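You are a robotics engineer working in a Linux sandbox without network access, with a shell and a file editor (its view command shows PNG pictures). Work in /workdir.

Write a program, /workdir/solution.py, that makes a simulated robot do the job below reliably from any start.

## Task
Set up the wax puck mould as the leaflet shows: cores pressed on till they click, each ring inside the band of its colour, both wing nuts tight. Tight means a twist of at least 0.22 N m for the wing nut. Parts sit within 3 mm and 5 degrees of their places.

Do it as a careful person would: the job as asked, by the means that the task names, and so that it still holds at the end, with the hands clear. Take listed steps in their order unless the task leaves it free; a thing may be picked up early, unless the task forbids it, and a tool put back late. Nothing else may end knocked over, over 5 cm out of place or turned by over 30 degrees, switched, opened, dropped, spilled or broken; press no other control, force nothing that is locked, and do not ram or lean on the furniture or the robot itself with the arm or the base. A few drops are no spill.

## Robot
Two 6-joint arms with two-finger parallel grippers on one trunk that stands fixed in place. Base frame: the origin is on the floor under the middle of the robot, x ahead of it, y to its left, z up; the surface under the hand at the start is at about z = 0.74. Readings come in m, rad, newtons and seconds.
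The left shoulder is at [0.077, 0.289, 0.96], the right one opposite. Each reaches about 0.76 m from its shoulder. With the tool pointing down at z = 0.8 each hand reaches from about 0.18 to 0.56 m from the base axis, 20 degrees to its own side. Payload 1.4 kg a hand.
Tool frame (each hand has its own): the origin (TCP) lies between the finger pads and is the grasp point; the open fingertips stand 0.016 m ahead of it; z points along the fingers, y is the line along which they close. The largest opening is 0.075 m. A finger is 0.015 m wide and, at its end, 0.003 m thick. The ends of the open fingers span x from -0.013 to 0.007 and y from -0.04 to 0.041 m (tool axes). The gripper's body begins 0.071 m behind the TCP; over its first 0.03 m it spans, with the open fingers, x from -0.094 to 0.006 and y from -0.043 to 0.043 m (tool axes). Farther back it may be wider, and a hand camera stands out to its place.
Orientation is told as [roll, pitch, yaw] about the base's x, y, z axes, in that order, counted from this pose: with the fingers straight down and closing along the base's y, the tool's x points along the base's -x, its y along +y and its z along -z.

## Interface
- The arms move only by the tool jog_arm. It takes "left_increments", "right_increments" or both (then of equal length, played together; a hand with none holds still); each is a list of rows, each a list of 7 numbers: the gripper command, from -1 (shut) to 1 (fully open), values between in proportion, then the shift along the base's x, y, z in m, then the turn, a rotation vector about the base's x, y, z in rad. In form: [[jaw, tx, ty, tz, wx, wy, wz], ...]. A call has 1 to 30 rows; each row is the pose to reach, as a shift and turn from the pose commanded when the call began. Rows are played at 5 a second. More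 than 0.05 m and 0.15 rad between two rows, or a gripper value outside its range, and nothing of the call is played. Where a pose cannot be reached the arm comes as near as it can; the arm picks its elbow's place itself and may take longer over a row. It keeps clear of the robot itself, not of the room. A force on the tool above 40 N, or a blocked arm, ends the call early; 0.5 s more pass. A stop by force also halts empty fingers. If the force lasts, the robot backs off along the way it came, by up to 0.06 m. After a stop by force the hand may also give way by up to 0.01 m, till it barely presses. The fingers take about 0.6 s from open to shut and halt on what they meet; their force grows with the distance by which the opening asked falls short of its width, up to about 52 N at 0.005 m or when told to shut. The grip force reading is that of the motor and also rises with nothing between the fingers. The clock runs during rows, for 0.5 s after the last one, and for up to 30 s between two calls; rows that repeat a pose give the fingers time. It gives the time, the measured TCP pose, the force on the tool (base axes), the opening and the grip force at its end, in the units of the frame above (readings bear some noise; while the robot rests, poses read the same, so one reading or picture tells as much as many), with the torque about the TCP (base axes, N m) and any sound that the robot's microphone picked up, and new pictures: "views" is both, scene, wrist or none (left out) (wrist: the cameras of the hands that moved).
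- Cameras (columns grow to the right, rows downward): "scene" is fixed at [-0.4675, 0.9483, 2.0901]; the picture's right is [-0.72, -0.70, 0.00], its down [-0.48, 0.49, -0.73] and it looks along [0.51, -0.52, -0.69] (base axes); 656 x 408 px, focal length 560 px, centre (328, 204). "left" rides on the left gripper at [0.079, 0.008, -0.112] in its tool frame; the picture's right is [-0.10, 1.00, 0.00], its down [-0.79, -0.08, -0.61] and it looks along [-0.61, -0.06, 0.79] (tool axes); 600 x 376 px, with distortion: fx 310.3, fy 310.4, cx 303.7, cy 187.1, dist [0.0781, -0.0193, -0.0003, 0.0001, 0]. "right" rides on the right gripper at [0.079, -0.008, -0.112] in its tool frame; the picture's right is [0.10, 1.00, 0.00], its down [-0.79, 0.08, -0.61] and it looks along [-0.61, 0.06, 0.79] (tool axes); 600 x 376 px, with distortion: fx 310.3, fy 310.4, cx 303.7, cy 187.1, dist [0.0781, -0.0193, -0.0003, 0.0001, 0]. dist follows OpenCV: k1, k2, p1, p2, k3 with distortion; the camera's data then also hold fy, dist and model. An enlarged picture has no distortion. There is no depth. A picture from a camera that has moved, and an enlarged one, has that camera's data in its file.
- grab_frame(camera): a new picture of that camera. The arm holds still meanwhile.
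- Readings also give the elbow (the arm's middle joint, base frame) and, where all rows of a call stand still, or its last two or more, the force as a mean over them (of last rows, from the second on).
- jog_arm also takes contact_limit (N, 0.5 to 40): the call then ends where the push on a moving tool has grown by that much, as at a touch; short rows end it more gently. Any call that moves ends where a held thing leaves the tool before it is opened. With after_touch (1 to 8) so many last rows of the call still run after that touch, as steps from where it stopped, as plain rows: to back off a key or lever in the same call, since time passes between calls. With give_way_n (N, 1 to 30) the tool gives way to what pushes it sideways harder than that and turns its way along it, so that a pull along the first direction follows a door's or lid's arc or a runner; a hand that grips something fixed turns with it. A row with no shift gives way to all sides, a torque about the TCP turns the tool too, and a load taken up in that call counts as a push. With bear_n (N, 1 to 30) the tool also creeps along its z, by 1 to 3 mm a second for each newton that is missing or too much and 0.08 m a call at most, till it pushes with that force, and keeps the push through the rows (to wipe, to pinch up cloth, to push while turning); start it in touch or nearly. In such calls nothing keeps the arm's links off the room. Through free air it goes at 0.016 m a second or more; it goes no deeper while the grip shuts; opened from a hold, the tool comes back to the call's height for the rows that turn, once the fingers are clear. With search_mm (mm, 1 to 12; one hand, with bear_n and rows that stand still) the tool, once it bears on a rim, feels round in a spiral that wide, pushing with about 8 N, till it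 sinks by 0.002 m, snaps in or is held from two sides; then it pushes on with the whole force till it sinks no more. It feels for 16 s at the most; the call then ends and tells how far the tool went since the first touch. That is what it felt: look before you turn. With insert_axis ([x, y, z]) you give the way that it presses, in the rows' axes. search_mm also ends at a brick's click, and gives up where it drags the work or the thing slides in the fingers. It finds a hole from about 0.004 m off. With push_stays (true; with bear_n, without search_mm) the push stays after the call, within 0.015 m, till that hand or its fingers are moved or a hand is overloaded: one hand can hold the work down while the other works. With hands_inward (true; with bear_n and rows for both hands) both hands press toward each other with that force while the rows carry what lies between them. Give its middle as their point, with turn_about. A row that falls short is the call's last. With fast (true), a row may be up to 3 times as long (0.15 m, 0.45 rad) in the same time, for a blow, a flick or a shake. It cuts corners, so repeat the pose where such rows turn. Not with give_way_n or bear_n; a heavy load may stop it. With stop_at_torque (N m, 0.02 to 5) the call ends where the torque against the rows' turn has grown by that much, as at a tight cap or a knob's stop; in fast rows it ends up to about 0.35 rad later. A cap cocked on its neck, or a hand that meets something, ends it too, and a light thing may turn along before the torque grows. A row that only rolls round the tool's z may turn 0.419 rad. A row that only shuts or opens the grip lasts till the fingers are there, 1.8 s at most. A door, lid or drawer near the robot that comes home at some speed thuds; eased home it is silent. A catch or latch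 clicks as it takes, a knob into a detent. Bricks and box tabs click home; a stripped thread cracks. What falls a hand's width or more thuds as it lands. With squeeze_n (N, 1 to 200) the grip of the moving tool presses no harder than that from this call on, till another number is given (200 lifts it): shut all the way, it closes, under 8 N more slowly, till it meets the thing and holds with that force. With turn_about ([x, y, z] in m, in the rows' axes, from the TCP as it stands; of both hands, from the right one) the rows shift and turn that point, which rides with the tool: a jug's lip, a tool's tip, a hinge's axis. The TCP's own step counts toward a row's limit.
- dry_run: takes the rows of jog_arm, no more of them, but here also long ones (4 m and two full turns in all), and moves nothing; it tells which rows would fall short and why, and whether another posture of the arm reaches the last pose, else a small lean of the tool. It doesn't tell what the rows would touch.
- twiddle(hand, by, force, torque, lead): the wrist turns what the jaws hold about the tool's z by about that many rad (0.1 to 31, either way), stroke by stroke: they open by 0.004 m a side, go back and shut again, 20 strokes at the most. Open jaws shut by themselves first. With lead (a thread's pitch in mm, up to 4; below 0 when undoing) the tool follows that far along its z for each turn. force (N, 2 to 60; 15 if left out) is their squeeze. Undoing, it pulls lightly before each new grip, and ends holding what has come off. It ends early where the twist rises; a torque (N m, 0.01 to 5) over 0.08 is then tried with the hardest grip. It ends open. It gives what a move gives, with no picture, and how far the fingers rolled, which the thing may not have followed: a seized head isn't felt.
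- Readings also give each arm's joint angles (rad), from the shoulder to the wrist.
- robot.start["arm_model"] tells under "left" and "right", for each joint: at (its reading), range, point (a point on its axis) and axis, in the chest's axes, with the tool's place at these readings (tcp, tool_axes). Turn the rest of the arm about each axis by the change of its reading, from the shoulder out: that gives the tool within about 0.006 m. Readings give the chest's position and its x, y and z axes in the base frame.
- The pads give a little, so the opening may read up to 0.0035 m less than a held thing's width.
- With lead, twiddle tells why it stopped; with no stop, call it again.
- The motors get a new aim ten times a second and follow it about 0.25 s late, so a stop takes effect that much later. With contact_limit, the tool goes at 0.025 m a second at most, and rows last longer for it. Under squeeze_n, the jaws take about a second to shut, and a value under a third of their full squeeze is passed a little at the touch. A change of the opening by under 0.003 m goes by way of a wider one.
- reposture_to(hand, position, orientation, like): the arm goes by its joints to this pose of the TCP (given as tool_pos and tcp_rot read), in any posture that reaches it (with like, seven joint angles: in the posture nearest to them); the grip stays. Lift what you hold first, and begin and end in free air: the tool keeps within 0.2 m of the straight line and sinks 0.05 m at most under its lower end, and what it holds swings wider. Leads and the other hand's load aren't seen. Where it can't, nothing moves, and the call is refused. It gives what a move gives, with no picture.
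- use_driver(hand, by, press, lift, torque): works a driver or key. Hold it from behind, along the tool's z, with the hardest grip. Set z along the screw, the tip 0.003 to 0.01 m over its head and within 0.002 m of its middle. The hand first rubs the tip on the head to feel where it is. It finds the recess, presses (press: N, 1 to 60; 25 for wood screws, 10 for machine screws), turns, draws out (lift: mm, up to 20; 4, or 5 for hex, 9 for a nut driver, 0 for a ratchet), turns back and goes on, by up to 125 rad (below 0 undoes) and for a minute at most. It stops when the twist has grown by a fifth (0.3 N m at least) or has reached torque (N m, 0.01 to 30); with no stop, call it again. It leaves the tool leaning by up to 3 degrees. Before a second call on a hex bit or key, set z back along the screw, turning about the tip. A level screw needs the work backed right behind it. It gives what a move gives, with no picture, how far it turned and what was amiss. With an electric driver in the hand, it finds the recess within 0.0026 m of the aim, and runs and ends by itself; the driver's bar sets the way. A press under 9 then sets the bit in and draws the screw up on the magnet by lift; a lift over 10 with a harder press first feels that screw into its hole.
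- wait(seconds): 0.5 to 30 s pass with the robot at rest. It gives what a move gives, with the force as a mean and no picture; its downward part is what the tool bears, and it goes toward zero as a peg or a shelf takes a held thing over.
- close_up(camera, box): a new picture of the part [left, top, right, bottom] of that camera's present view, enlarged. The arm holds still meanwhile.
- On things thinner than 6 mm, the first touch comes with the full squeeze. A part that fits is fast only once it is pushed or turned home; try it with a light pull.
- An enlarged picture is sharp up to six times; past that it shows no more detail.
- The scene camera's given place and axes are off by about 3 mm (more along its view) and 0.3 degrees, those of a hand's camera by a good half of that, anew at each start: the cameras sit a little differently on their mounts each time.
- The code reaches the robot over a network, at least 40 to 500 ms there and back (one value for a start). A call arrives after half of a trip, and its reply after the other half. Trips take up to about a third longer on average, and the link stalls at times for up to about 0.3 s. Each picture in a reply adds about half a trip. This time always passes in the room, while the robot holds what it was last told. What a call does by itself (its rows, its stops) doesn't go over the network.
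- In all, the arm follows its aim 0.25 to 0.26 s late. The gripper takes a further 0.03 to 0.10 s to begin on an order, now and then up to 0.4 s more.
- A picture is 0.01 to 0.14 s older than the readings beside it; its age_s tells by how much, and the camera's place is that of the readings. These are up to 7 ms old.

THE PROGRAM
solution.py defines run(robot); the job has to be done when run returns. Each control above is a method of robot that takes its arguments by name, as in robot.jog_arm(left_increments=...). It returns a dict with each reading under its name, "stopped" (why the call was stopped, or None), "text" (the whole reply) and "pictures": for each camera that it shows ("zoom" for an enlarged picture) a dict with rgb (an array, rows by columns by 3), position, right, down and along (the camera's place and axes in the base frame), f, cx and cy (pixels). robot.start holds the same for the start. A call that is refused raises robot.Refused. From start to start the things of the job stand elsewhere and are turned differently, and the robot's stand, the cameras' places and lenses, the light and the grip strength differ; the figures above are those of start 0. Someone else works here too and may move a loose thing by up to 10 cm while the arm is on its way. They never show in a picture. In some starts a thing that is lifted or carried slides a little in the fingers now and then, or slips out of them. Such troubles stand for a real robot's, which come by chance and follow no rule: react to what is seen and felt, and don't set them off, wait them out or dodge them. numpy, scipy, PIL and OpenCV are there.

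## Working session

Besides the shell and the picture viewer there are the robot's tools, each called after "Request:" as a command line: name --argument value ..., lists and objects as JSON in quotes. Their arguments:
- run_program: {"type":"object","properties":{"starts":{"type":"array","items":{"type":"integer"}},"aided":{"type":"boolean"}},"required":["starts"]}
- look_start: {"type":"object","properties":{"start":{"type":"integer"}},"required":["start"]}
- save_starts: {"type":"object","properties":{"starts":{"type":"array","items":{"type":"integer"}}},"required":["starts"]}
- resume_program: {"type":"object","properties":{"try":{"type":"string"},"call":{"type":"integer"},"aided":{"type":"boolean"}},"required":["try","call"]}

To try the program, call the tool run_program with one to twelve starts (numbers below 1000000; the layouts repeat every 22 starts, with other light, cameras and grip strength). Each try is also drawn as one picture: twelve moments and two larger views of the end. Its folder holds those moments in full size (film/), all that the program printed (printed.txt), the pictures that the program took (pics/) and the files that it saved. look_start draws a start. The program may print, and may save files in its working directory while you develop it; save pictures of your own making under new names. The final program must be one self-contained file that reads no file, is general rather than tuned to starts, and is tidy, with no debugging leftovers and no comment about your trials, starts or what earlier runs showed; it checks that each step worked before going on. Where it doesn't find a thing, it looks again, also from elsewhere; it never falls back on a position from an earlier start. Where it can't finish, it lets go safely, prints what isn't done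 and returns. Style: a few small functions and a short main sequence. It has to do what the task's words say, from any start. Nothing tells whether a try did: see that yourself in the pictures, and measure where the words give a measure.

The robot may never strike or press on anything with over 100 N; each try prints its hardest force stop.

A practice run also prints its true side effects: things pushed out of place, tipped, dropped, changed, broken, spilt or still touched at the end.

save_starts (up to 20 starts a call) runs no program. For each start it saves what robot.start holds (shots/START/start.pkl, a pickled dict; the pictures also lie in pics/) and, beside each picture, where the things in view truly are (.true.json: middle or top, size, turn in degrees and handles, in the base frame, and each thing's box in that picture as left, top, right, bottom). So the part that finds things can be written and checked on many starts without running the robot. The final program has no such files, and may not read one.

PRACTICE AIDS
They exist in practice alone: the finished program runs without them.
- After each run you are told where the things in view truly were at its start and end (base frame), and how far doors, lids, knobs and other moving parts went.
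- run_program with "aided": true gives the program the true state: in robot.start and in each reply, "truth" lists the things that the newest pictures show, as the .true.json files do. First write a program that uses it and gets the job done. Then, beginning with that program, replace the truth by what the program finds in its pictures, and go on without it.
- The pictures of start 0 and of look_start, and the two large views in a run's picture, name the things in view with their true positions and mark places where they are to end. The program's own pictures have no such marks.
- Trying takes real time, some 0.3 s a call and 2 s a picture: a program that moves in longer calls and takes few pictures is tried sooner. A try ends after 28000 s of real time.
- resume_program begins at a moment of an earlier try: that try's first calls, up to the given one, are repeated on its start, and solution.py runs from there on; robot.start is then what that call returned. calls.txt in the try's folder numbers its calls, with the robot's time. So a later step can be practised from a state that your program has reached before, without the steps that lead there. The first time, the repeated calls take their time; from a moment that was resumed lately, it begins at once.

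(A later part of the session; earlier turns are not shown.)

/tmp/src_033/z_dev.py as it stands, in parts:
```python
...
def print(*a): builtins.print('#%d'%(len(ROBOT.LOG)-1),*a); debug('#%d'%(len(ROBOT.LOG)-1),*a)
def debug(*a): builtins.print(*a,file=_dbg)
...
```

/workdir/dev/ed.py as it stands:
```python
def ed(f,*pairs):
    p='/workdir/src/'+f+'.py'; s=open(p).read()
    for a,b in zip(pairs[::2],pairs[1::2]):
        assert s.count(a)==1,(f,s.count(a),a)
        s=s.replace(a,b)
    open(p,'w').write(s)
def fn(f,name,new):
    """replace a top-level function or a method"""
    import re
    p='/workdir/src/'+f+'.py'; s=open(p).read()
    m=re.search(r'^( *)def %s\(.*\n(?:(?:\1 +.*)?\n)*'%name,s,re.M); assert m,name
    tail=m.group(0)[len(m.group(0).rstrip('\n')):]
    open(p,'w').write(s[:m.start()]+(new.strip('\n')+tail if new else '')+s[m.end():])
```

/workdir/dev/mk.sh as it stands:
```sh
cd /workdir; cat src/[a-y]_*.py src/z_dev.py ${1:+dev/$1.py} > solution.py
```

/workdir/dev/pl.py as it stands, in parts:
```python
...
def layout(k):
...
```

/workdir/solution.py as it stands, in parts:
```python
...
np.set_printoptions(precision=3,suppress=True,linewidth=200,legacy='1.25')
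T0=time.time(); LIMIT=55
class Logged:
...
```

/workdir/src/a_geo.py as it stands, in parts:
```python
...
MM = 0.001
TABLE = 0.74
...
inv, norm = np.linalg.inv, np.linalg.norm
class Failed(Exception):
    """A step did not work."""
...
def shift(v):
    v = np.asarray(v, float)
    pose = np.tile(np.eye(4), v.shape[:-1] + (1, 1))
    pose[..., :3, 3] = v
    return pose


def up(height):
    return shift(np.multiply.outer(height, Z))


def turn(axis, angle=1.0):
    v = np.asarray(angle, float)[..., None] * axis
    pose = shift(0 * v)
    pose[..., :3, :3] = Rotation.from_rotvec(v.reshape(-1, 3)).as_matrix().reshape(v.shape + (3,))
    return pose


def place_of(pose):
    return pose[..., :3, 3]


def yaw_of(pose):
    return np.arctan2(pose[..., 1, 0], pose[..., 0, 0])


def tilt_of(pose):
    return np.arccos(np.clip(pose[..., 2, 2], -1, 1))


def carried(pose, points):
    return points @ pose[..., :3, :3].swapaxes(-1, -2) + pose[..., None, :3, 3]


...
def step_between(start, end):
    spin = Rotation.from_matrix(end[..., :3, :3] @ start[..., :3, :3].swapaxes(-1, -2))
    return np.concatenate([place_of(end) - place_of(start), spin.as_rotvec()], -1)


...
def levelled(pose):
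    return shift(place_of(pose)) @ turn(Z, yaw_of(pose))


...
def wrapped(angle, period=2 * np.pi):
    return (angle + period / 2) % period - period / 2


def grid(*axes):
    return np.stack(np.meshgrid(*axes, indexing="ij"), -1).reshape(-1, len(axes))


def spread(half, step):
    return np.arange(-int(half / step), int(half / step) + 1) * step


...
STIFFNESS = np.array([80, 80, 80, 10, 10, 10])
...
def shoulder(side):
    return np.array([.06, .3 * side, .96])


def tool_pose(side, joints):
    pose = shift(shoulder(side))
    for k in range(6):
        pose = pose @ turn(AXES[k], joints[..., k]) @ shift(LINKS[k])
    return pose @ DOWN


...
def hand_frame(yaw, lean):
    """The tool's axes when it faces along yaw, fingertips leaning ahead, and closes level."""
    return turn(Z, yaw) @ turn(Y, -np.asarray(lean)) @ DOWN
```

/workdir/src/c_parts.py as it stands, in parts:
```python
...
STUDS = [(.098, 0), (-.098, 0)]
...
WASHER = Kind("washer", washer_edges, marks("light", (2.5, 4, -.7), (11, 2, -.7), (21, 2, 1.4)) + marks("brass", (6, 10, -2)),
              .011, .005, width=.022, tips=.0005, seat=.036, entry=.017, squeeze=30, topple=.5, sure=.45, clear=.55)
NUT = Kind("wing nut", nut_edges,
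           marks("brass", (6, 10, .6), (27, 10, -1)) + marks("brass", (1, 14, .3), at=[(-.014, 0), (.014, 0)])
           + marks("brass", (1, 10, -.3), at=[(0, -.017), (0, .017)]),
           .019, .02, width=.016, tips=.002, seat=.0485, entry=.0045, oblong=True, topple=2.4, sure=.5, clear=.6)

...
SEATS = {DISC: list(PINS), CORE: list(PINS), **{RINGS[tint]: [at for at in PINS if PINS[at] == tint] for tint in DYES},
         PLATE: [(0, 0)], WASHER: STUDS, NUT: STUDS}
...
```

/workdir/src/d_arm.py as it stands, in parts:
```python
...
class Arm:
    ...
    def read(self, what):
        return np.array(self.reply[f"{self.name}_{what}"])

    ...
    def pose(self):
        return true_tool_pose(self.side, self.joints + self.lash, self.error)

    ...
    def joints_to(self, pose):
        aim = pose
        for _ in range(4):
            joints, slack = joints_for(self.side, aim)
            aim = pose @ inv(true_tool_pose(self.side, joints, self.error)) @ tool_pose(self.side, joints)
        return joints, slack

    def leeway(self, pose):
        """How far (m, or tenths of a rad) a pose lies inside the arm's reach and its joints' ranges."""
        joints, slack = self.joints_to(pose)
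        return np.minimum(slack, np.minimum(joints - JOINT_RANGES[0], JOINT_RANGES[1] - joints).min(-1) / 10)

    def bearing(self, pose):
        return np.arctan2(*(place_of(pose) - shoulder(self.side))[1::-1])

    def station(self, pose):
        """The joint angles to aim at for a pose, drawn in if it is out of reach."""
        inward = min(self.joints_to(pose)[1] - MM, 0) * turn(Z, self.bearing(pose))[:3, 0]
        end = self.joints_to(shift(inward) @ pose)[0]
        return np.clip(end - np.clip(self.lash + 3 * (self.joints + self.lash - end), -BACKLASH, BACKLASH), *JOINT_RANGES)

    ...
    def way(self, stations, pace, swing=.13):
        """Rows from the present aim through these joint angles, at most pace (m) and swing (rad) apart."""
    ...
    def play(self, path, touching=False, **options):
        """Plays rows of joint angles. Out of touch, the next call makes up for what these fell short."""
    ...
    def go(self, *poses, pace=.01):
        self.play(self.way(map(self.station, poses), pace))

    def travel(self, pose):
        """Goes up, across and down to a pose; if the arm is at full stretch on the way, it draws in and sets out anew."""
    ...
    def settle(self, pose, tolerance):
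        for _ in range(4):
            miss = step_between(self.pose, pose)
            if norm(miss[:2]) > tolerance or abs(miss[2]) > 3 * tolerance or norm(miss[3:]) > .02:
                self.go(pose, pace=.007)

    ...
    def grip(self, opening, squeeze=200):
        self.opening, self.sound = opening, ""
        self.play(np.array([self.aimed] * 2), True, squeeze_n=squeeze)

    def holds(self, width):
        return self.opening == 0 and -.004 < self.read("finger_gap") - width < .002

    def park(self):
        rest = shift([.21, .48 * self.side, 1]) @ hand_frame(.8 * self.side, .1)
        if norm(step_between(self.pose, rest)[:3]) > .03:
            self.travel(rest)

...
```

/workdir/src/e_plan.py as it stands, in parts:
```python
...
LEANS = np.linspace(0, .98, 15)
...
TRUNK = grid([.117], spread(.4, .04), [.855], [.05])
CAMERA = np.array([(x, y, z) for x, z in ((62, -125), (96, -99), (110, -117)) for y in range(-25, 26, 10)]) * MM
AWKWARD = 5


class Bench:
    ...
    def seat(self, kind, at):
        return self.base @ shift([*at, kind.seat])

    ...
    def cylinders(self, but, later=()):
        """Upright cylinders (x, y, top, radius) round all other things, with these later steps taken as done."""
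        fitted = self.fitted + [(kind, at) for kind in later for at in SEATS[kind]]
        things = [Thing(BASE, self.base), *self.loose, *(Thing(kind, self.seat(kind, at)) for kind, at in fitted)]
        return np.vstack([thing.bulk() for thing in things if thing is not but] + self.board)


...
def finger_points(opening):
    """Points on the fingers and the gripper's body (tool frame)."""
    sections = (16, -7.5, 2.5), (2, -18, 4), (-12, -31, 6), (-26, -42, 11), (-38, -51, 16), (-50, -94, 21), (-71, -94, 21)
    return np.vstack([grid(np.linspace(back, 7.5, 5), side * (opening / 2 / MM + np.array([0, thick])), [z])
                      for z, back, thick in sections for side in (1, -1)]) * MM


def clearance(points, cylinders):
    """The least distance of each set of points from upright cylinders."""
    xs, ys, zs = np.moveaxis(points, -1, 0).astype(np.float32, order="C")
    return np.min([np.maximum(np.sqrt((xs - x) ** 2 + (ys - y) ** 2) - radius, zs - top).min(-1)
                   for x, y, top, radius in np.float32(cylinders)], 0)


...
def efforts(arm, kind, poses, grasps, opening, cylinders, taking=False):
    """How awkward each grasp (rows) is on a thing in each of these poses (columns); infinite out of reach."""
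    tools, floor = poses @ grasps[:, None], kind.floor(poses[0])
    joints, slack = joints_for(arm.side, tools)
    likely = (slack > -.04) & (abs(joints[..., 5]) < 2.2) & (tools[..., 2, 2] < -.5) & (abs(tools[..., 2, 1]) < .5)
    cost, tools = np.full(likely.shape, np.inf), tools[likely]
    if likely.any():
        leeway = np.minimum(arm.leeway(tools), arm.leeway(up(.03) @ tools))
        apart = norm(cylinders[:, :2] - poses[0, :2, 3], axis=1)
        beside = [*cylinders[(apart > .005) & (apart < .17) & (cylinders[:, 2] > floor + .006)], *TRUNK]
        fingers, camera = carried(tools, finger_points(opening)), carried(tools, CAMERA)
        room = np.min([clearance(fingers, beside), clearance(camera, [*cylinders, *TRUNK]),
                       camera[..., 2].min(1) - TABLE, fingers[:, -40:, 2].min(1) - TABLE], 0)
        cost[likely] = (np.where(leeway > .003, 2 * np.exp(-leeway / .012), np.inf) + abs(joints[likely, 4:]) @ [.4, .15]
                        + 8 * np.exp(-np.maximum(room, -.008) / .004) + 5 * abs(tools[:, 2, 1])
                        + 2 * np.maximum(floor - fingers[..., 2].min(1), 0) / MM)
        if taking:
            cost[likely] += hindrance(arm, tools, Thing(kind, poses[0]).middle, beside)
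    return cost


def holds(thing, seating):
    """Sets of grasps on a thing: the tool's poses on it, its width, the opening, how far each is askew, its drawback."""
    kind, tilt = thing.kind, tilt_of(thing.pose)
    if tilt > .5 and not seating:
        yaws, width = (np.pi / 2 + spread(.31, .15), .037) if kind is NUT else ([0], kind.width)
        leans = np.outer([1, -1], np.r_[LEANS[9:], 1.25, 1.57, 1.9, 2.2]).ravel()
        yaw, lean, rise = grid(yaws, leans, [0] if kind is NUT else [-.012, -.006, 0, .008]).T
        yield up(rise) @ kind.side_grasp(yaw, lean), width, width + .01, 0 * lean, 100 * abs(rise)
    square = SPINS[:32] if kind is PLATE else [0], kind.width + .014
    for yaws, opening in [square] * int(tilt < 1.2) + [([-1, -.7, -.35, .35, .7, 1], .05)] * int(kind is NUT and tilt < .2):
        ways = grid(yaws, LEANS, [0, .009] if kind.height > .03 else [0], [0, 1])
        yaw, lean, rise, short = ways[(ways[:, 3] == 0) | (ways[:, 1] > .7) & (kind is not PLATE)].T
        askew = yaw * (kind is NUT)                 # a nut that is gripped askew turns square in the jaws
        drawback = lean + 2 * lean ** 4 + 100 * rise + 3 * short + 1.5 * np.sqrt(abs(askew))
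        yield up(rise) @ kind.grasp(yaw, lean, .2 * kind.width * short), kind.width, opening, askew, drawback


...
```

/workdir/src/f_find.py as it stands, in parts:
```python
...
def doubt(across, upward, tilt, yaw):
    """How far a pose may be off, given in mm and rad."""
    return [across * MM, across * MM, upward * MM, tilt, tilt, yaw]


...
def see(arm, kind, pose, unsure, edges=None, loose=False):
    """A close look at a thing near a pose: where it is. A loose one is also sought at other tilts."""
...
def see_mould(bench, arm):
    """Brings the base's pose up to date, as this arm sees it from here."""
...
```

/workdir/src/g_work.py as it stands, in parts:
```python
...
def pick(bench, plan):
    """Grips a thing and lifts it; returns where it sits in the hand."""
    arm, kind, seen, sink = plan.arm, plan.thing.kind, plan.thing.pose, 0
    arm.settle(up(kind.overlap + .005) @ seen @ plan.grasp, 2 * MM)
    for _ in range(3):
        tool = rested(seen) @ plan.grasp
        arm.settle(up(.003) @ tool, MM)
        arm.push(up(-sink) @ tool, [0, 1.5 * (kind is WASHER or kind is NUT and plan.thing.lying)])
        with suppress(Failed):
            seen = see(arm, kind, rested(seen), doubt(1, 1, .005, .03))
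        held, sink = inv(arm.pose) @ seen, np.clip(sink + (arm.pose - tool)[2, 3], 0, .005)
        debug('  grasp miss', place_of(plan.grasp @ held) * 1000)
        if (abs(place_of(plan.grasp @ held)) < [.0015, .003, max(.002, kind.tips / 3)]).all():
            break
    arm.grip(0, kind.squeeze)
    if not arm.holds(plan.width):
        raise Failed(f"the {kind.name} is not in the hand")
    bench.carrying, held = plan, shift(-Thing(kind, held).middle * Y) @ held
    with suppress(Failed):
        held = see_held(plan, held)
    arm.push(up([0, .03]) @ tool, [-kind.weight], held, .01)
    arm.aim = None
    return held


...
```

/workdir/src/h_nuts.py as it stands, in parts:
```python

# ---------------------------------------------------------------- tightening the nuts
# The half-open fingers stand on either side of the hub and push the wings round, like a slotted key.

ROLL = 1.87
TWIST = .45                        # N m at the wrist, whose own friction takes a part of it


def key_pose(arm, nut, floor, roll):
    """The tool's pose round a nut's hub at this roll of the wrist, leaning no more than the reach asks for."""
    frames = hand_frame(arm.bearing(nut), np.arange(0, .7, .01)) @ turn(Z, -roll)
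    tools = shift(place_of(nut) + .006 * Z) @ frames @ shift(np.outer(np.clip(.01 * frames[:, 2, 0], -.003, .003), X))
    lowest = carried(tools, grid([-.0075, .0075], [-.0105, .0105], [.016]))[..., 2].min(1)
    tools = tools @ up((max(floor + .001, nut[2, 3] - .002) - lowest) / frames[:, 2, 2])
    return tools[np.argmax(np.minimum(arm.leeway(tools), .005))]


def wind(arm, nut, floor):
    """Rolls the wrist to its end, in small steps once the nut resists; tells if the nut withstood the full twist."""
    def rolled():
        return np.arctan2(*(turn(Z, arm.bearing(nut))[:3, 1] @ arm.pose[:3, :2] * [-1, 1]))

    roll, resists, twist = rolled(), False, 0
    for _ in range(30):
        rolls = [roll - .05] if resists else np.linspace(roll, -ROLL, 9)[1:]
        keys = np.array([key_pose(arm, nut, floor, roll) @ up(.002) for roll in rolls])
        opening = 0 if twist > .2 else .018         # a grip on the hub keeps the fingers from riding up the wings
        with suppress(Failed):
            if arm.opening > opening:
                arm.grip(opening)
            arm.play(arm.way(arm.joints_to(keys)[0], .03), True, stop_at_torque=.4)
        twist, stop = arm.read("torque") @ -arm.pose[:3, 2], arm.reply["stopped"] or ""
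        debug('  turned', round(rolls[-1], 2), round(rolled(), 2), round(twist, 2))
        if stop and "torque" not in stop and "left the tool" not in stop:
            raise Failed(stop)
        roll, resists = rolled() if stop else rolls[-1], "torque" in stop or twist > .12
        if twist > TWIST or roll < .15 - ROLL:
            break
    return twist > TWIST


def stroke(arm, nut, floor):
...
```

```bash
cd /workdir/dev; rm -rf /tmp/src_035; cp -r ../src /tmp/src_035; python3 - <<'E'
from ed import *
ed('e_plan','''CAMERA = np.array([(x, y, z) for x, z in ((62, -125), (96, -99), (110, -117)) for y in range(-25, 26, 10)]) * MM
''','''CAMERA = np.array([(x, y, z) for x, z in ((62, -125), (96, -99), (110, -117)) for y in range(-25, 26, 10)]) * MM
HOUSING = np.vstack([CAMERA, grid([-.094], spread(.046, .015), [-.05, -.075, -.1]), grid([-.094], spread(.09, .02), [-.115])])
''','''    """Points on the fingers and the gripper's body (tool frame)."""''','''    """Points on the fingers (tool frame)."""''',
'''        fingers, camera = carried(tools, finger_points(opening)), carried(tools, CAMERA)
        room = np.min([clearance(fingers, beside), clearance(camera, [*cylinders, *TRUNK]),
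                       camera[..., 2].min(1) - TABLE, fingers[:, -40:, 2].min(1) - TABLE], 0)
''','''        fingers, housing = carried(tools, finger_points(opening)), carried(tools, HOUSING)
        room = np.min([clearance(fingers, beside), clearance(housing, [*cylinders, *TRUNK]), housing[..., 2].min(1) - TABLE], 0)
''','''kind.grasp(yaw, lean, .2 * kind.width * short), kind.width''','''kind.grasp(yaw, lean, .2 * kind.width * short - .004 * abs(askew) * lean), kind.width''')
ed('c_parts','width=.016, tips=.002,','width=.016, tips=.0005,')
ed('g_work','1.5 * (kind is WASHER or kind is NUT and plan.thing.lying)','1.5 * (kind.tips < MM)')
open('/workdir/src/h_nuts.py','w').write('''

# ---------------------------------------------------------------- tightening the nuts
# To run a nut down, the half-open fingers stand on either side of its hub and push the wings round, like a slotted key.

ROLL = 1.87
TWIST = .45                        # N m at the wrist, whose own friction takes a part of it
LAST_TURN = .45                    # rad, at most, in one hard grip


def see_nut(arm, nut):
    return levelled(see(arm, NUT, nut, doubt(1.5, 1.5, .003, 1)))


def key_pose(arm, nut, floor, roll):
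    """The tool's pose round a nut's hub at this roll of the wrist, leaning no more than the reach asks for."""
    frames = hand_frame(arm.bearing(nut), np.arange(0, .7, .01)) @ turn(Z, -roll)
    tools = shift(place_of(nut) + .006 * Z) @ frames @ shift(np.outer(np.clip(.01 * frames[:, 2, 0], -.003, .003), X))
    lowest = carried(tools, grid([-.0075, .0075], [-.0105, .0105], [.016]))[..., 2].min(1)
    tools = tools @ up((max(floor + .001, nut[2, 3] - .002) - lowest) / frames[:, 2, 2])
    return tools[np.argmax(np.minimum(arm.leeway(tools), .005))]


def wind(arm, nut, floor):
    """Rolls the wrist to its end; tells whether it got there."""
    arm.grip(.018)
    for _ in range(5):
        roll = np.arctan2(*(turn(Z, arm.bearing(nut))[:3, 1] @ arm.pose[:3, :2] * [-1, 1]))
        keys = np.array([key_pose(arm, nut, floor, roll) @ up(.002) for roll in np.linspace(roll, -ROLL, 9)[1:]])
        with suppress(Failed):
            arm.play(arm.way(arm.joints_to(keys)[0], .03), True, stop_at_torque=.4)
        debug('  turned', round(roll, 2), round(-arm.joints[5], 2), arm.read("torque")[2])
        if "left the tool" not in (arm.reply["stopped"] or ""):
            break
    return not arm.reply["stopped"] and arm.read("torque")[2] < .15


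def stroke(arm, nut, floor):
    """Turns a nut by up to half a turn; returns about how it then stands, and whether it ran freely."""
    def wings(nut):
        return wrapped(yaw_of(nut) - arm.bearing(nut) - .55, np.pi) + .55

    roll, arm.opening = wings(nut), .028
    rows = arm.way([arm.station(key_pose(arm, nut, floor, min(roll, ROLL)) @ up(-.028))], .1, .39)
    arm.play(np.vstack([rows, rows[-1]]), fast=True)
    nut = see_nut(arm, nut)
    key = key_pose(arm, nut, floor, min(roll + wrapped(wings(nut) - roll, np.pi), ROLL))
    arm.go(key @ up(-.018), key, pace=.008)
    if norm(place_of(arm.pose - key)) > .005:
        arm.go(key)
    debug('  key', round(roll, 2), round(wings(nut), 2), 'tilt', round(np.pi - tilt_of(key), 2), (step_between(key, arm.pose)[:3] * 1000).round(1), 'height', round((nut[2, 3] - floor) * 1000, 1))
    free = norm(place_of(arm.pose - key)) < .009 and wind(arm, nut, floor)
    arm.aim, arm.opening = None, .028
    arm.go(arm.pose @ up(-.028))
    return shift(place_of(nut)) @ turn(Z, arm.bearing(nut) + arm.joints[5] + .4), free


def seize(bench, arm, nut):
    """Grips a nut hard with level jaws, by its hub or by the tips of its wings; returns its pose, the grasp and its width."""
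    quarters, leans = grid(range(4), LEANS).T
    by_tips = quarters % 2
    grasps = up(.0015 + .004 * by_tips) @ NUT.grasp(quarters * np.pi / 2 - .25 * (1 - by_tips), leans, 0)
    cost = efforts(arm, NUT, nut @ turn(Z, [0, -LAST_TURN]), grasps, .05, bench.cylinders(None)).max(1) + leans
    if np.isinf(cost.min()):
        raise Failed("a wing nut is out of reach")
    grasp, width = grasps[cost.argmin()], 2 * NUT.radius if by_tips[cost.argmin()] else NUT.width
    arm.opening = width + .012
    arm.go(up(.035) @ nut @ grasp, pace=.02)
    nut = levelled(see(arm, NUT, nut, doubt(1.5, 1.5, .003, .1)))
    arm.go(up(.02) @ nut @ grasp)
    arm.settle(nut @ grasp, MM)
    debug('  seize', width, 'lean', round(leans[cost.argmin()], 2), 'cost', round(cost.min(), 1), (step_between(nut @ grasp, arm.pose)[:3] * 1000).round(1))
    arm.grip(0)
    return nut, grasp, width


def clinch(bench, arm, nut):
    """Twists a nut bit by bit in a hard grip; returns about how it then stands, and whether it withstood the full twist."""
    nut, grasp, width = seize(bench, arm, nut)
    angle, twist, offset = 0, 0, arm.aimed - arm.joints_to(nut @ grasp)[0]
    while arm.holds(width) and twist < TWIST and angle < LAST_TURN:
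        angle += (TWIST + .15 - max(twist, 0)) / STIFFNESS[5]
        arm.play(arm.way([arm.joints_to(nut @ turn(Z, -angle) @ grasp)[0] + offset], .03), True)
        twist = arm.read("torque")[2]
        debug('  twisted', round(angle, 2), round(-yaw_of(inv(nut) @ arm.pose @ inv(grasp)), 2), twist, arm.read("finger_gap"), arm.read("wrist_force"))
    tight = arm.holds(width) and twist >= TWIST
    arm.play(arm.way([arm.joints_to(nut @ turn(Z, twist / STIFFNESS[5] - angle) @ grasp)[0] + offset], .03), True)
    arm.grip(width + .012)
    arm.aim = None
    arm.go(up(.035) @ arm.pose, pace=.015)
    return nut @ turn(Z, -angle), tight


def tighten(bench, at):
    """Turns a nut till it is down on its washer and withstands the full twist."""
    floor = bench.seat(WASHER, at) @ up(WASHER.height)
    arm, other = sorted(bench.arms, key=lambda arm: -arm.side * floor[1, 3])
    debug('TIGHTEN', at, arm.name, '#%d' % (len(arm.robot.LOG) - 1))
    other.park()
    arm.opening = .028
    arm.travel(key_pose(arm, floor, floor[2, 3], 0) @ up(-.045))
    see_mould(bench, arm)
    floor = bench.seat(WASHER, at) @ up(WASHER.height)
    bench.fitted.remove((NUT, at))
    nut, free = levelled(see(arm, NUT, floor @ up(.004), doubt(2, 3, .003, 1))), False
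    bench.fitted.append((NUT, at))
    for _ in range(26):
        if (nut - floor)[2, 3] < (.0005 if free else .004):
            nut, tight = clinch(bench, arm, see_nut(arm, nut))
            if tight:
                return bench.slack.remove(at)
        nut, free = stroke(arm, nut, floor[2, 3])
    raise Failed("a wing nut does not get tight")
''')
E
cat off.py | head -40; cat pl.py
```

```text
# offline helpers: from off import *
import glob,sys
for _f in sorted(glob.glob('/workdir/src/[a-y]_*.py')): exec(compile(open(_f).read(),_f,'exec'))
import pickle,time
from vis0 import show
np.set_printoptions(precision=2,suppress=True,linewidth=200)
def load(run):
    r=sorted(glob.glob(f'/workdir/runs/{run}*/log.pkl'))[0] if '_' not in run else f'/workdir/runs/{run}/log.pkl'
    return pickle.load(open(r,'rb'))
def view_of(d):
    p=dict(list(d['pics'].values())[0])
    if p['rgb'].ndim<3: p['rgb']=cv2.imdecode(p['rgb'],1)
    v=View(p); v.note=d.get('note',{})
    if 'pose' in v.note: v.pose=v.note['pose']
    return v
def rect(v,T,w,h,res):
    g=grid(-np.arange(-h/2,h/2,res),np.arange(-w/2,w/2,res),[0])[:,[1,0,2]]
    return sample(v.rgb,v.pixels(carried(T,g)),0).reshape(len(np.arange(-h/2,h/2,res)),-1,3).copy()
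def overlay(v,pose,outline,im=None,col=(255,0,255)):
    im=v.rgb.copy() if im is None else im
    for q in v.pixels(carried(pose,outline[:,:3])): cv2.circle(im,(int(q[0]*16),int(q[1]*16)),14,col,-1,cv2.LINE_8,4)
    return im
def rd(d,n='left'):
    spin = Rotation.from_euler("xyz", d[n+"_tcp_rot"]).as_rotvec()
    return shift(d[n+"_tool_pos"]) @ turn(spin) @ DOWN
def raw(d):
    p=dict(list(d['pics'].values())[0])
    if p['rgb'].ndim<3: p['rgb']=cv2.imdecode(p['rgb'],1)
    return View(p)
KINDS_={k.name:k for k in [*SEATS,BASE]}
def pics(L,ks,cols=3,sc=1,dots=True):
    ims=[]
    for k in ks:
        if 'pics' not in L[k][2]: continue
        v=view_of(L[k][2]); im=v.rgb
        if dots and 'fit' in v.note: im=overlay(v,v.note['fit'],v.note['outline'])
        im=im.astype(np.uint8); cv2.putText(im,str(k),(3,14),0,.5,(255,255,0)); ims.append(im)
    show(ims,cols,sc)
from off import *
import json,types,os
def layout(k):
    S=pickle.load(open(f'/workdir/shots/{k}/start.pkl','rb')); T=[]
    for f in sorted(glob.glob(f'/workdir/shots/{k}/pics/*.true.json'))[::-1]:
        for t in json.load(open(f))['things']:
            if not any(u['centre']==t['centre'] for u in T):
                im=S['pictures'][f.split('_')[-1].split('.')[0]]['rgb']; b=t.get('box',[0,0,9,9]); t['rb']=np.subtract(*im[max(b[1],0):b[3],max(b[0],0):b[2]].reshape(-1,3).mean(0)[[0,2]]/np.median(im,(0,1))[[0,2]]); T.append(t)
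    b=Bench(types.SimpleNamespace(start=S))
    N={'stamp disc':DISC,'mould core':CORE,'clamp plate':PLATE,'thick washer':WASHER,'wing nut':NUT,'mould base':BASE}
    rings=sorted([t for t in T if t['name']=='mould ring'],key=lambda t:-t['rb'])
    for t in T:
        kind=N.get(t['name']) or (RINGS['orange' if rings.index(t)<2 else 'teal'] if t in rings else None)
        if kind is None: continue
        P=shift([float(os.environ.get('DX',0)),0,0])@shift([*t['centre'][:2],kind.foot])@turn(Z,np.radians(t['yaw']))
        if kind is BASE: b.base=P
        else: b.loose.append(Thing(kind,P))
        if kind is DISC: b.board.append([*place_of(P),.045])
    return b
def one(k):
    b=layout(k); out=[]; t0=time.time()
    for t in b.loose:
        if shut_in(b,t):
            p=best_plan(b,t,b.cylinders(t),free_spots(b,t)[0]); out.append('ASIDE %s %.1f/%d'%(t.kind.name,p.cost,round(np.degrees(np.pi-tilt_of(p.grasp))))); t.pose=p.end
    for kind in SEATS:
        for it in range(9):
            if not b.free_seats(kind) or not any(t.kind is kind for t in b.loose): break
            try: p=next_move(b,kind)
            except Failed as e: out.append(str(e)); break
            if p.arm is None: out.append('NONE '+kind.name); break
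            if p.cost>2.5 or not p.at: out.append('%s%s%s %.1f/%d'%(kind.name[:2],p.arm.name[0].upper(),'' if p.at else '*STAGE',p.cost,round(np.degrees(np.pi-tilt_of(p.grasp)))))
            if p.at: b.loose.remove(p.thing); b.fitted.append((kind,p.at))
            else: p.thing.pose=p.end
    return '%d (%ds): '%(k,time.time()-t0)+' '.join(out)
if __name__=='__main__':
    from multiprocessing import Pool
    for r in Pool(2).imap(one,[int(a) for a in sys.argv[1:]] or range(22)): print(r)
```

```bash
cd /workdir/dev; cat > t10.py <<'E'
from pl import *
for lay,at in (11,0),(11,1),(1,1),(6,0),(7,0),(9,1),(17,1),(0,0):
    b=layout(lay); b.loose=[]; b.fitted=[(k,a) for k in SEATS for a in SEATS[k]]
    floor=b.seat(WASHER,STUDS[at])@up(.005); arm=sorted(b.arms,key=lambda a:-a.side*floor[1,3])[0]; out=[]
    tipp=grid([-.0075,.0075],[-.025,.025],[.016])
    def low(A,B):
        J=np.linspace(arm.joints_to(A)[0],arm.joints_to(B)[0],20); return round(1000*(carried(tool_pose(arm.side,J),tipp)[...,2].min()-floor[2,3]))
    K=lambda r:key_pose(arm,floor,floor[2,3],r)@up(-.028)
    for w in np.arange(0,np.pi,.26):
        nut=shift(place_of(floor))@turn(Z,arm.bearing(floor)+w)
        quarters, leans = grid(range(4), LEANS).T
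        by_tips = quarters % 2
        grasps = up(.0015 + .004 * by_tips) @ NUT.grasp(quarters * np.pi / 2 - .25 * (1 - by_tips), leans, 0)
        cost = efforts(arm, NUT, nut @ turn(Z, [0, -LAST_TURN]), grasps, .05, b.cylinders(None)).max(1) + leans; k=cost.argmin()
        out.append('%s%.1f/%.2f/%d'%('HT'[int(by_tips[k])],cost[k],leans[k],low(K(-ROLL),up(.035)@nut@grasps[k])))
    print(lay,at,round(norm((place_of(floor)-shoulder(arm.side))[:2]),3),'back',low(K(-ROLL),K(1.8)),' '.join(out))
E
python3 t10.py
```

```text
11 0 0.636 back 2 H1.5/0.98/11 H1.2/0.91/15 H1.1/0.84/17 H1.3/0.91/16 H1.9/0.98/15 T1.6/0.98/13 T1.2/0.91/16 T1.0/0.84/19 T1.3/0.91/18 T1.8/0.98/17 Hinf/0.00/3 Hinf/0.00/4 H1.5/0.98/11
11 1 0.623 back 6 H1.4/0.91/13 H1.1/0.84/17 H1.0/0.77/19 H1.2/0.84/18 H1.5/0.98/16 T1.5/0.98/13 T1.1/0.84/18 T1.0/0.77/21 T1.2/0.84/20 T1.5/0.98/18 Hinf/0.00/7 Hinf/0.00/8 H1.5/0.98/11
1 1 0.621 back 6 H1.6/0.84/15 H1.1/0.84/17 H1.2/0.70/20 H2.3/0.77/20 H4.5/0.84/19 T1.4/0.91/15 T1.1/0.84/18 T1.0/0.77/21 T2.1/0.70/22 T3.8/0.84/21 Hinf/0.00/8 Hinf/0.00/8 H1.5/0.91/13
6 0 0.59 back 14 H1.2/0.77/18 H0.9/0.70/21 H0.9/0.63/23 H1.0/0.70/22 T1.7/0.98/11 T1.2/0.77/20 T1.0/0.70/23 T0.8/0.70/24 T1.0/0.70/25 T1.7/0.70/25 T4.1/0.84/22 H1.7/0.98/9 H1.2/0.77/18
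7 0 0.3 back 29 H0.1/0.00/29 H0.1/0.00/29 H0.1/0.00/29 H0.1/0.00/29 H0.1/0.00/29 T0.1/0.00/29 T0.1/0.00/29 T0.0/0.00/29 T0.1/0.00/29 T0.1/0.00/29 T0.2/0.00/29 H0.2/0.00/29 H0.1/0.00/29
9 1 0.296 back 29 H0.1/0.00/29 H0.1/0.00/29 H0.1/0.00/29 H0.1/0.00/29 H0.1/0.00/29 T0.1/0.00/29 T0.1/0.00/29 T0.1/0.00/29 T0.1/0.00/29 T0.1/0.00/29 T0.2/0.00/29 H0.1/0.00/29 H0.1/0.00/29
17 1 0.305 back 29 H0.1/0.00/29 H0.1/0.00/29 H0.1/0.00/29 H0.1/0.00/29 H0.1/0.00/29 T0.1/0.00/29 T0.1/0.00/29 T0.1/0.00/29 T0.1/0.00/29 T0.1/0.00/29 T0.2/0.00/29 H0.2/0.00/29 H0.1/0.00/29
0 0 0.439 back 29 H0.2/0.00/29 H0.2/0.07/29 H0.2/0.07/29 H0.2/0.07/29 T0.2/0.00/29 T0.2/0.00/29 T0.2/0.07/29 T0.2/0.07/29 T0.2/0.00/29 T0.2/0.00/29 T0.2/0.00/29 H0.2/0.00/29 H0.2/0.00/29
```

```bash
cd /workdir/dev; python3 - <<'E'
from ed import *
ed('h_nuts','LAST_TURN = .45 ','LAST_TURN = .35 ',
'''    quarters, leans = grid(range(4), LEANS).T
    by_tips = quarters % 2
    grasps = up(.0015 + .004 * by_tips) @ NUT.grasp(quarters * np.pi / 2 - .25 * (1 - by_tips), leans, 0)
    cost = efforts(arm, NUT, nut @ turn(Z, [0, -LAST_TURN]), grasps, .05, bench.cylinders(None)).max(1) + leans
''','''    quarters, askew, leans = grid(range(4), [-.25, 0, .25], LEANS).T
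    by_tips = quarters % 2
    grasps = up(.0015 + .004 * by_tips) @ NUT.grasp(quarters * np.pi / 2 + askew * (1 - by_tips), leans, 0)
    cost = efforts(arm, NUT, nut @ turn(Z, [0, -LAST_TURN]), grasps, .05, bench.cylinders(None)).max(1) + leans + 2 * askew
''','''    arm.go(up(.035) @ nut @ grasp, pace=.02)
''','''    arm.travel(up(.035) @ nut @ grasp)
''','''    rows = arm.way([arm.station(key_pose(arm, nut, floor, min(roll, ROLL)) @ up(-.028))], .1, .39)
    arm.play(np.vstack([rows, rows[-1]]), fast=True)
''','''    rows = arm.way(arm.joints_to(rolling(arm, nut, floor, min(roll, ROLL)) @ up(-.03))[0], .1, .28)
    arm.play(np.vstack([rows, rows[-1]]), fast=True)
''','''        roll = np.arctan2(*(turn(Z, arm.bearing(nut))[:3, 1] @ arm.pose[:3, :2] * [-1, 1]))
        keys = np.array([key_pose(arm, nut, floor, roll) @ up(.002) for roll in np.linspace(roll, -ROLL, 9)[1:]])
        with suppress(Failed):
            arm.play(arm.way(arm.joints_to(keys)[0], .03), True, stop_at_torque=.4)
        debug('  turned', round(roll, 2), round''','''        keys = rolling(arm, nut, floor, -ROLL) @ up(.002)
        with suppress(Failed):
            arm.play(arm.way(arm.joints_to(keys)[0], .03), True, stop_at_torque=.4)
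        debug('  turned', round''','''def wind(''','''def rolling(arm, nut, floor, end):
    """The key's poses on the way from the wrist's present roll to another."""
    start = np.arctan2(*(turn(Z, arm.bearing(nut))[:3, 1] @ arm.pose[:3, :2] * [-1, 1]))
    return np.array([key_pose(arm, nut, floor, roll) for roll in np.linspace(start, end, 8)[1:]])


def wind(''','''    arm.go(arm.pose @ up(-.028))''','''    arm.go(arm.pose @ up(-.03))''')
s=open('t10.py').read()
s=s.replace("quarters, leans = grid(range(4), LEANS).T","quarters, askew, leans = grid(range(4), [-.25, 0, .25], LEANS).T").replace("- .25 * (1 - by_tips)","+ askew * (1 - by_tips)").replace("+ leans;","+ leans+2*askew;").replace("low(K(-ROLL),up(.035)@nut@grasps[k])","askew[k]*4").replace("0,np.pi,.26","0,np.pi,.16").replace("(6,0),(7,0),(9,1),(17,1),","")
open('t10.py','w').write(s)
E
python3 t10.py
```

```text
11 0 0.636 back 2 H0.8/0.98/-1 H0.7/0.91/-1 H0.5/0.84/-1 H0.5/0.84/-1 H0.7/0.84/-1 H0.8/0.91/-1 H1.1/0.98/-1 T1.4/0.98/-1 T0.9/0.98/-1 T0.7/0.91/-1 T0.6/0.84/-1 T0.5/0.84/-1 T0.6/0.84/-1 T0.8/0.91/-1 T1.0/0.98/-1 T1.7/0.98/-1 H2.0/0.98/1 H1.7/0.98/0 H1.4/0.98/0 H1.0/0.98/-1
11 1 0.623 back 6 H0.8/0.91/-1 H0.6/0.84/-1 H0.5/0.77/-1 H0.5/0.77/-1 H0.6/0.84/-1 H0.7/0.84/-1 H0.9/0.98/-1 H1.4/0.98/-1 T0.8/0.91/-1 T0.7/0.84/-1 T0.5/0.84/-1 T0.4/0.77/-1 T0.5/0.84/-1 T0.7/0.84/-1 T0.9/0.91/-1 T1.2/0.98/-1 H1.9/0.91/1 H1.7/0.98/0 H1.3/0.91/0 H0.9/0.91/-1
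1 1 0.621 back 6 H0.8/0.84/-1 H0.6/0.84/-1 H0.5/0.77/-1 H0.6/0.70/-1 H1.2/0.77/-1 H1.8/0.77/-1 T2.5/0.98/-1 T1.1/0.98/-1 T0.8/0.91/-1 T0.6/0.84/-1 T0.5/0.77/-1 T0.5/0.77/-1 T0.8/0.77/-1 T1.6/0.70/-1 T2.2/0.84/-1 H2.3/0.98/1 H1.9/0.91/1 H1.6/0.98/0 H1.3/0.84/0 H0.9/0.91/-1
0 0 0.439 back 29 H-0.3/0.00/-1 H-0.3/0.07/-1 H-0.3/0.07/-1 H-0.3/0.07/-1 H-0.3/0.07/-1 H-0.3/0.00/-1 H-0.3/0.00/-1 T-0.3/0.00/-1 T-0.3/0.00/-1 T-0.3/0.07/-1 T-0.3/0.07/-1 T-0.3/0.07/-1 T-0.3/0.07/-1 T-0.3/0.07/-1 T-0.3/0.00/-1 T-0.3/0.00/-1 H-0.3/0.00/-1 H-0.3/0.00/-1 H-0.3/0.00/-1 H-0.3/0.00/-1
```

```bash
cd /workdir/dev; python3 - <<'E'
from ed import *
ed('h_nuts','''    quarters, askew, leans = grid(range(4), [-.25, 0, .25], LEANS).T
    by_tips = quarters % 2
    grasps = up(.0015 + .004 * by_tips) @ NUT.grasp(quarters * np.pi / 2 + askew * (1 - by_tips), leans, 0)
    cost = efforts(arm, NUT, nut @ turn(Z, [0, -LAST_TURN]), grasps, .05, bench.cylinders(None)).max(1) + leans + 2 * askew
''','''    sides, yaws, leans = grid([0, np.pi], [-.25, 0, .25, np.pi / 2], LEANS).T
    by_tips = yaws > 1
    grasps = up(.0015 + .004 * by_tips) @ NUT.grasp(sides + yaws, leans, 0)
    cost = efforts(arm, NUT, nut @ turn(Z, [0, -LAST_TURN]), grasps, .05, bench.cylinders(None)).max(1) + leans + np.sin(2 * yaws)
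''','arm.joints_to(keys)[0], .03), True','arm.joints_to(keys)[0], .03, .14), True')
ed('z_dev','LIMIT=55','LIMIT=75')
E
sh mk.sh; python3 -c "import ast;ast.parse(open('/workdir/solution.py').read())"; python3 pl.py 20 11 | cut -c1-300
```

```text
20 (12s): 
11 (15s): diR 4.5/52 diL 4.0/52 diR 3.8/52 coR 4.0/52 coR 2.9/48 orR 4.3/52 teL 7.4/56
```

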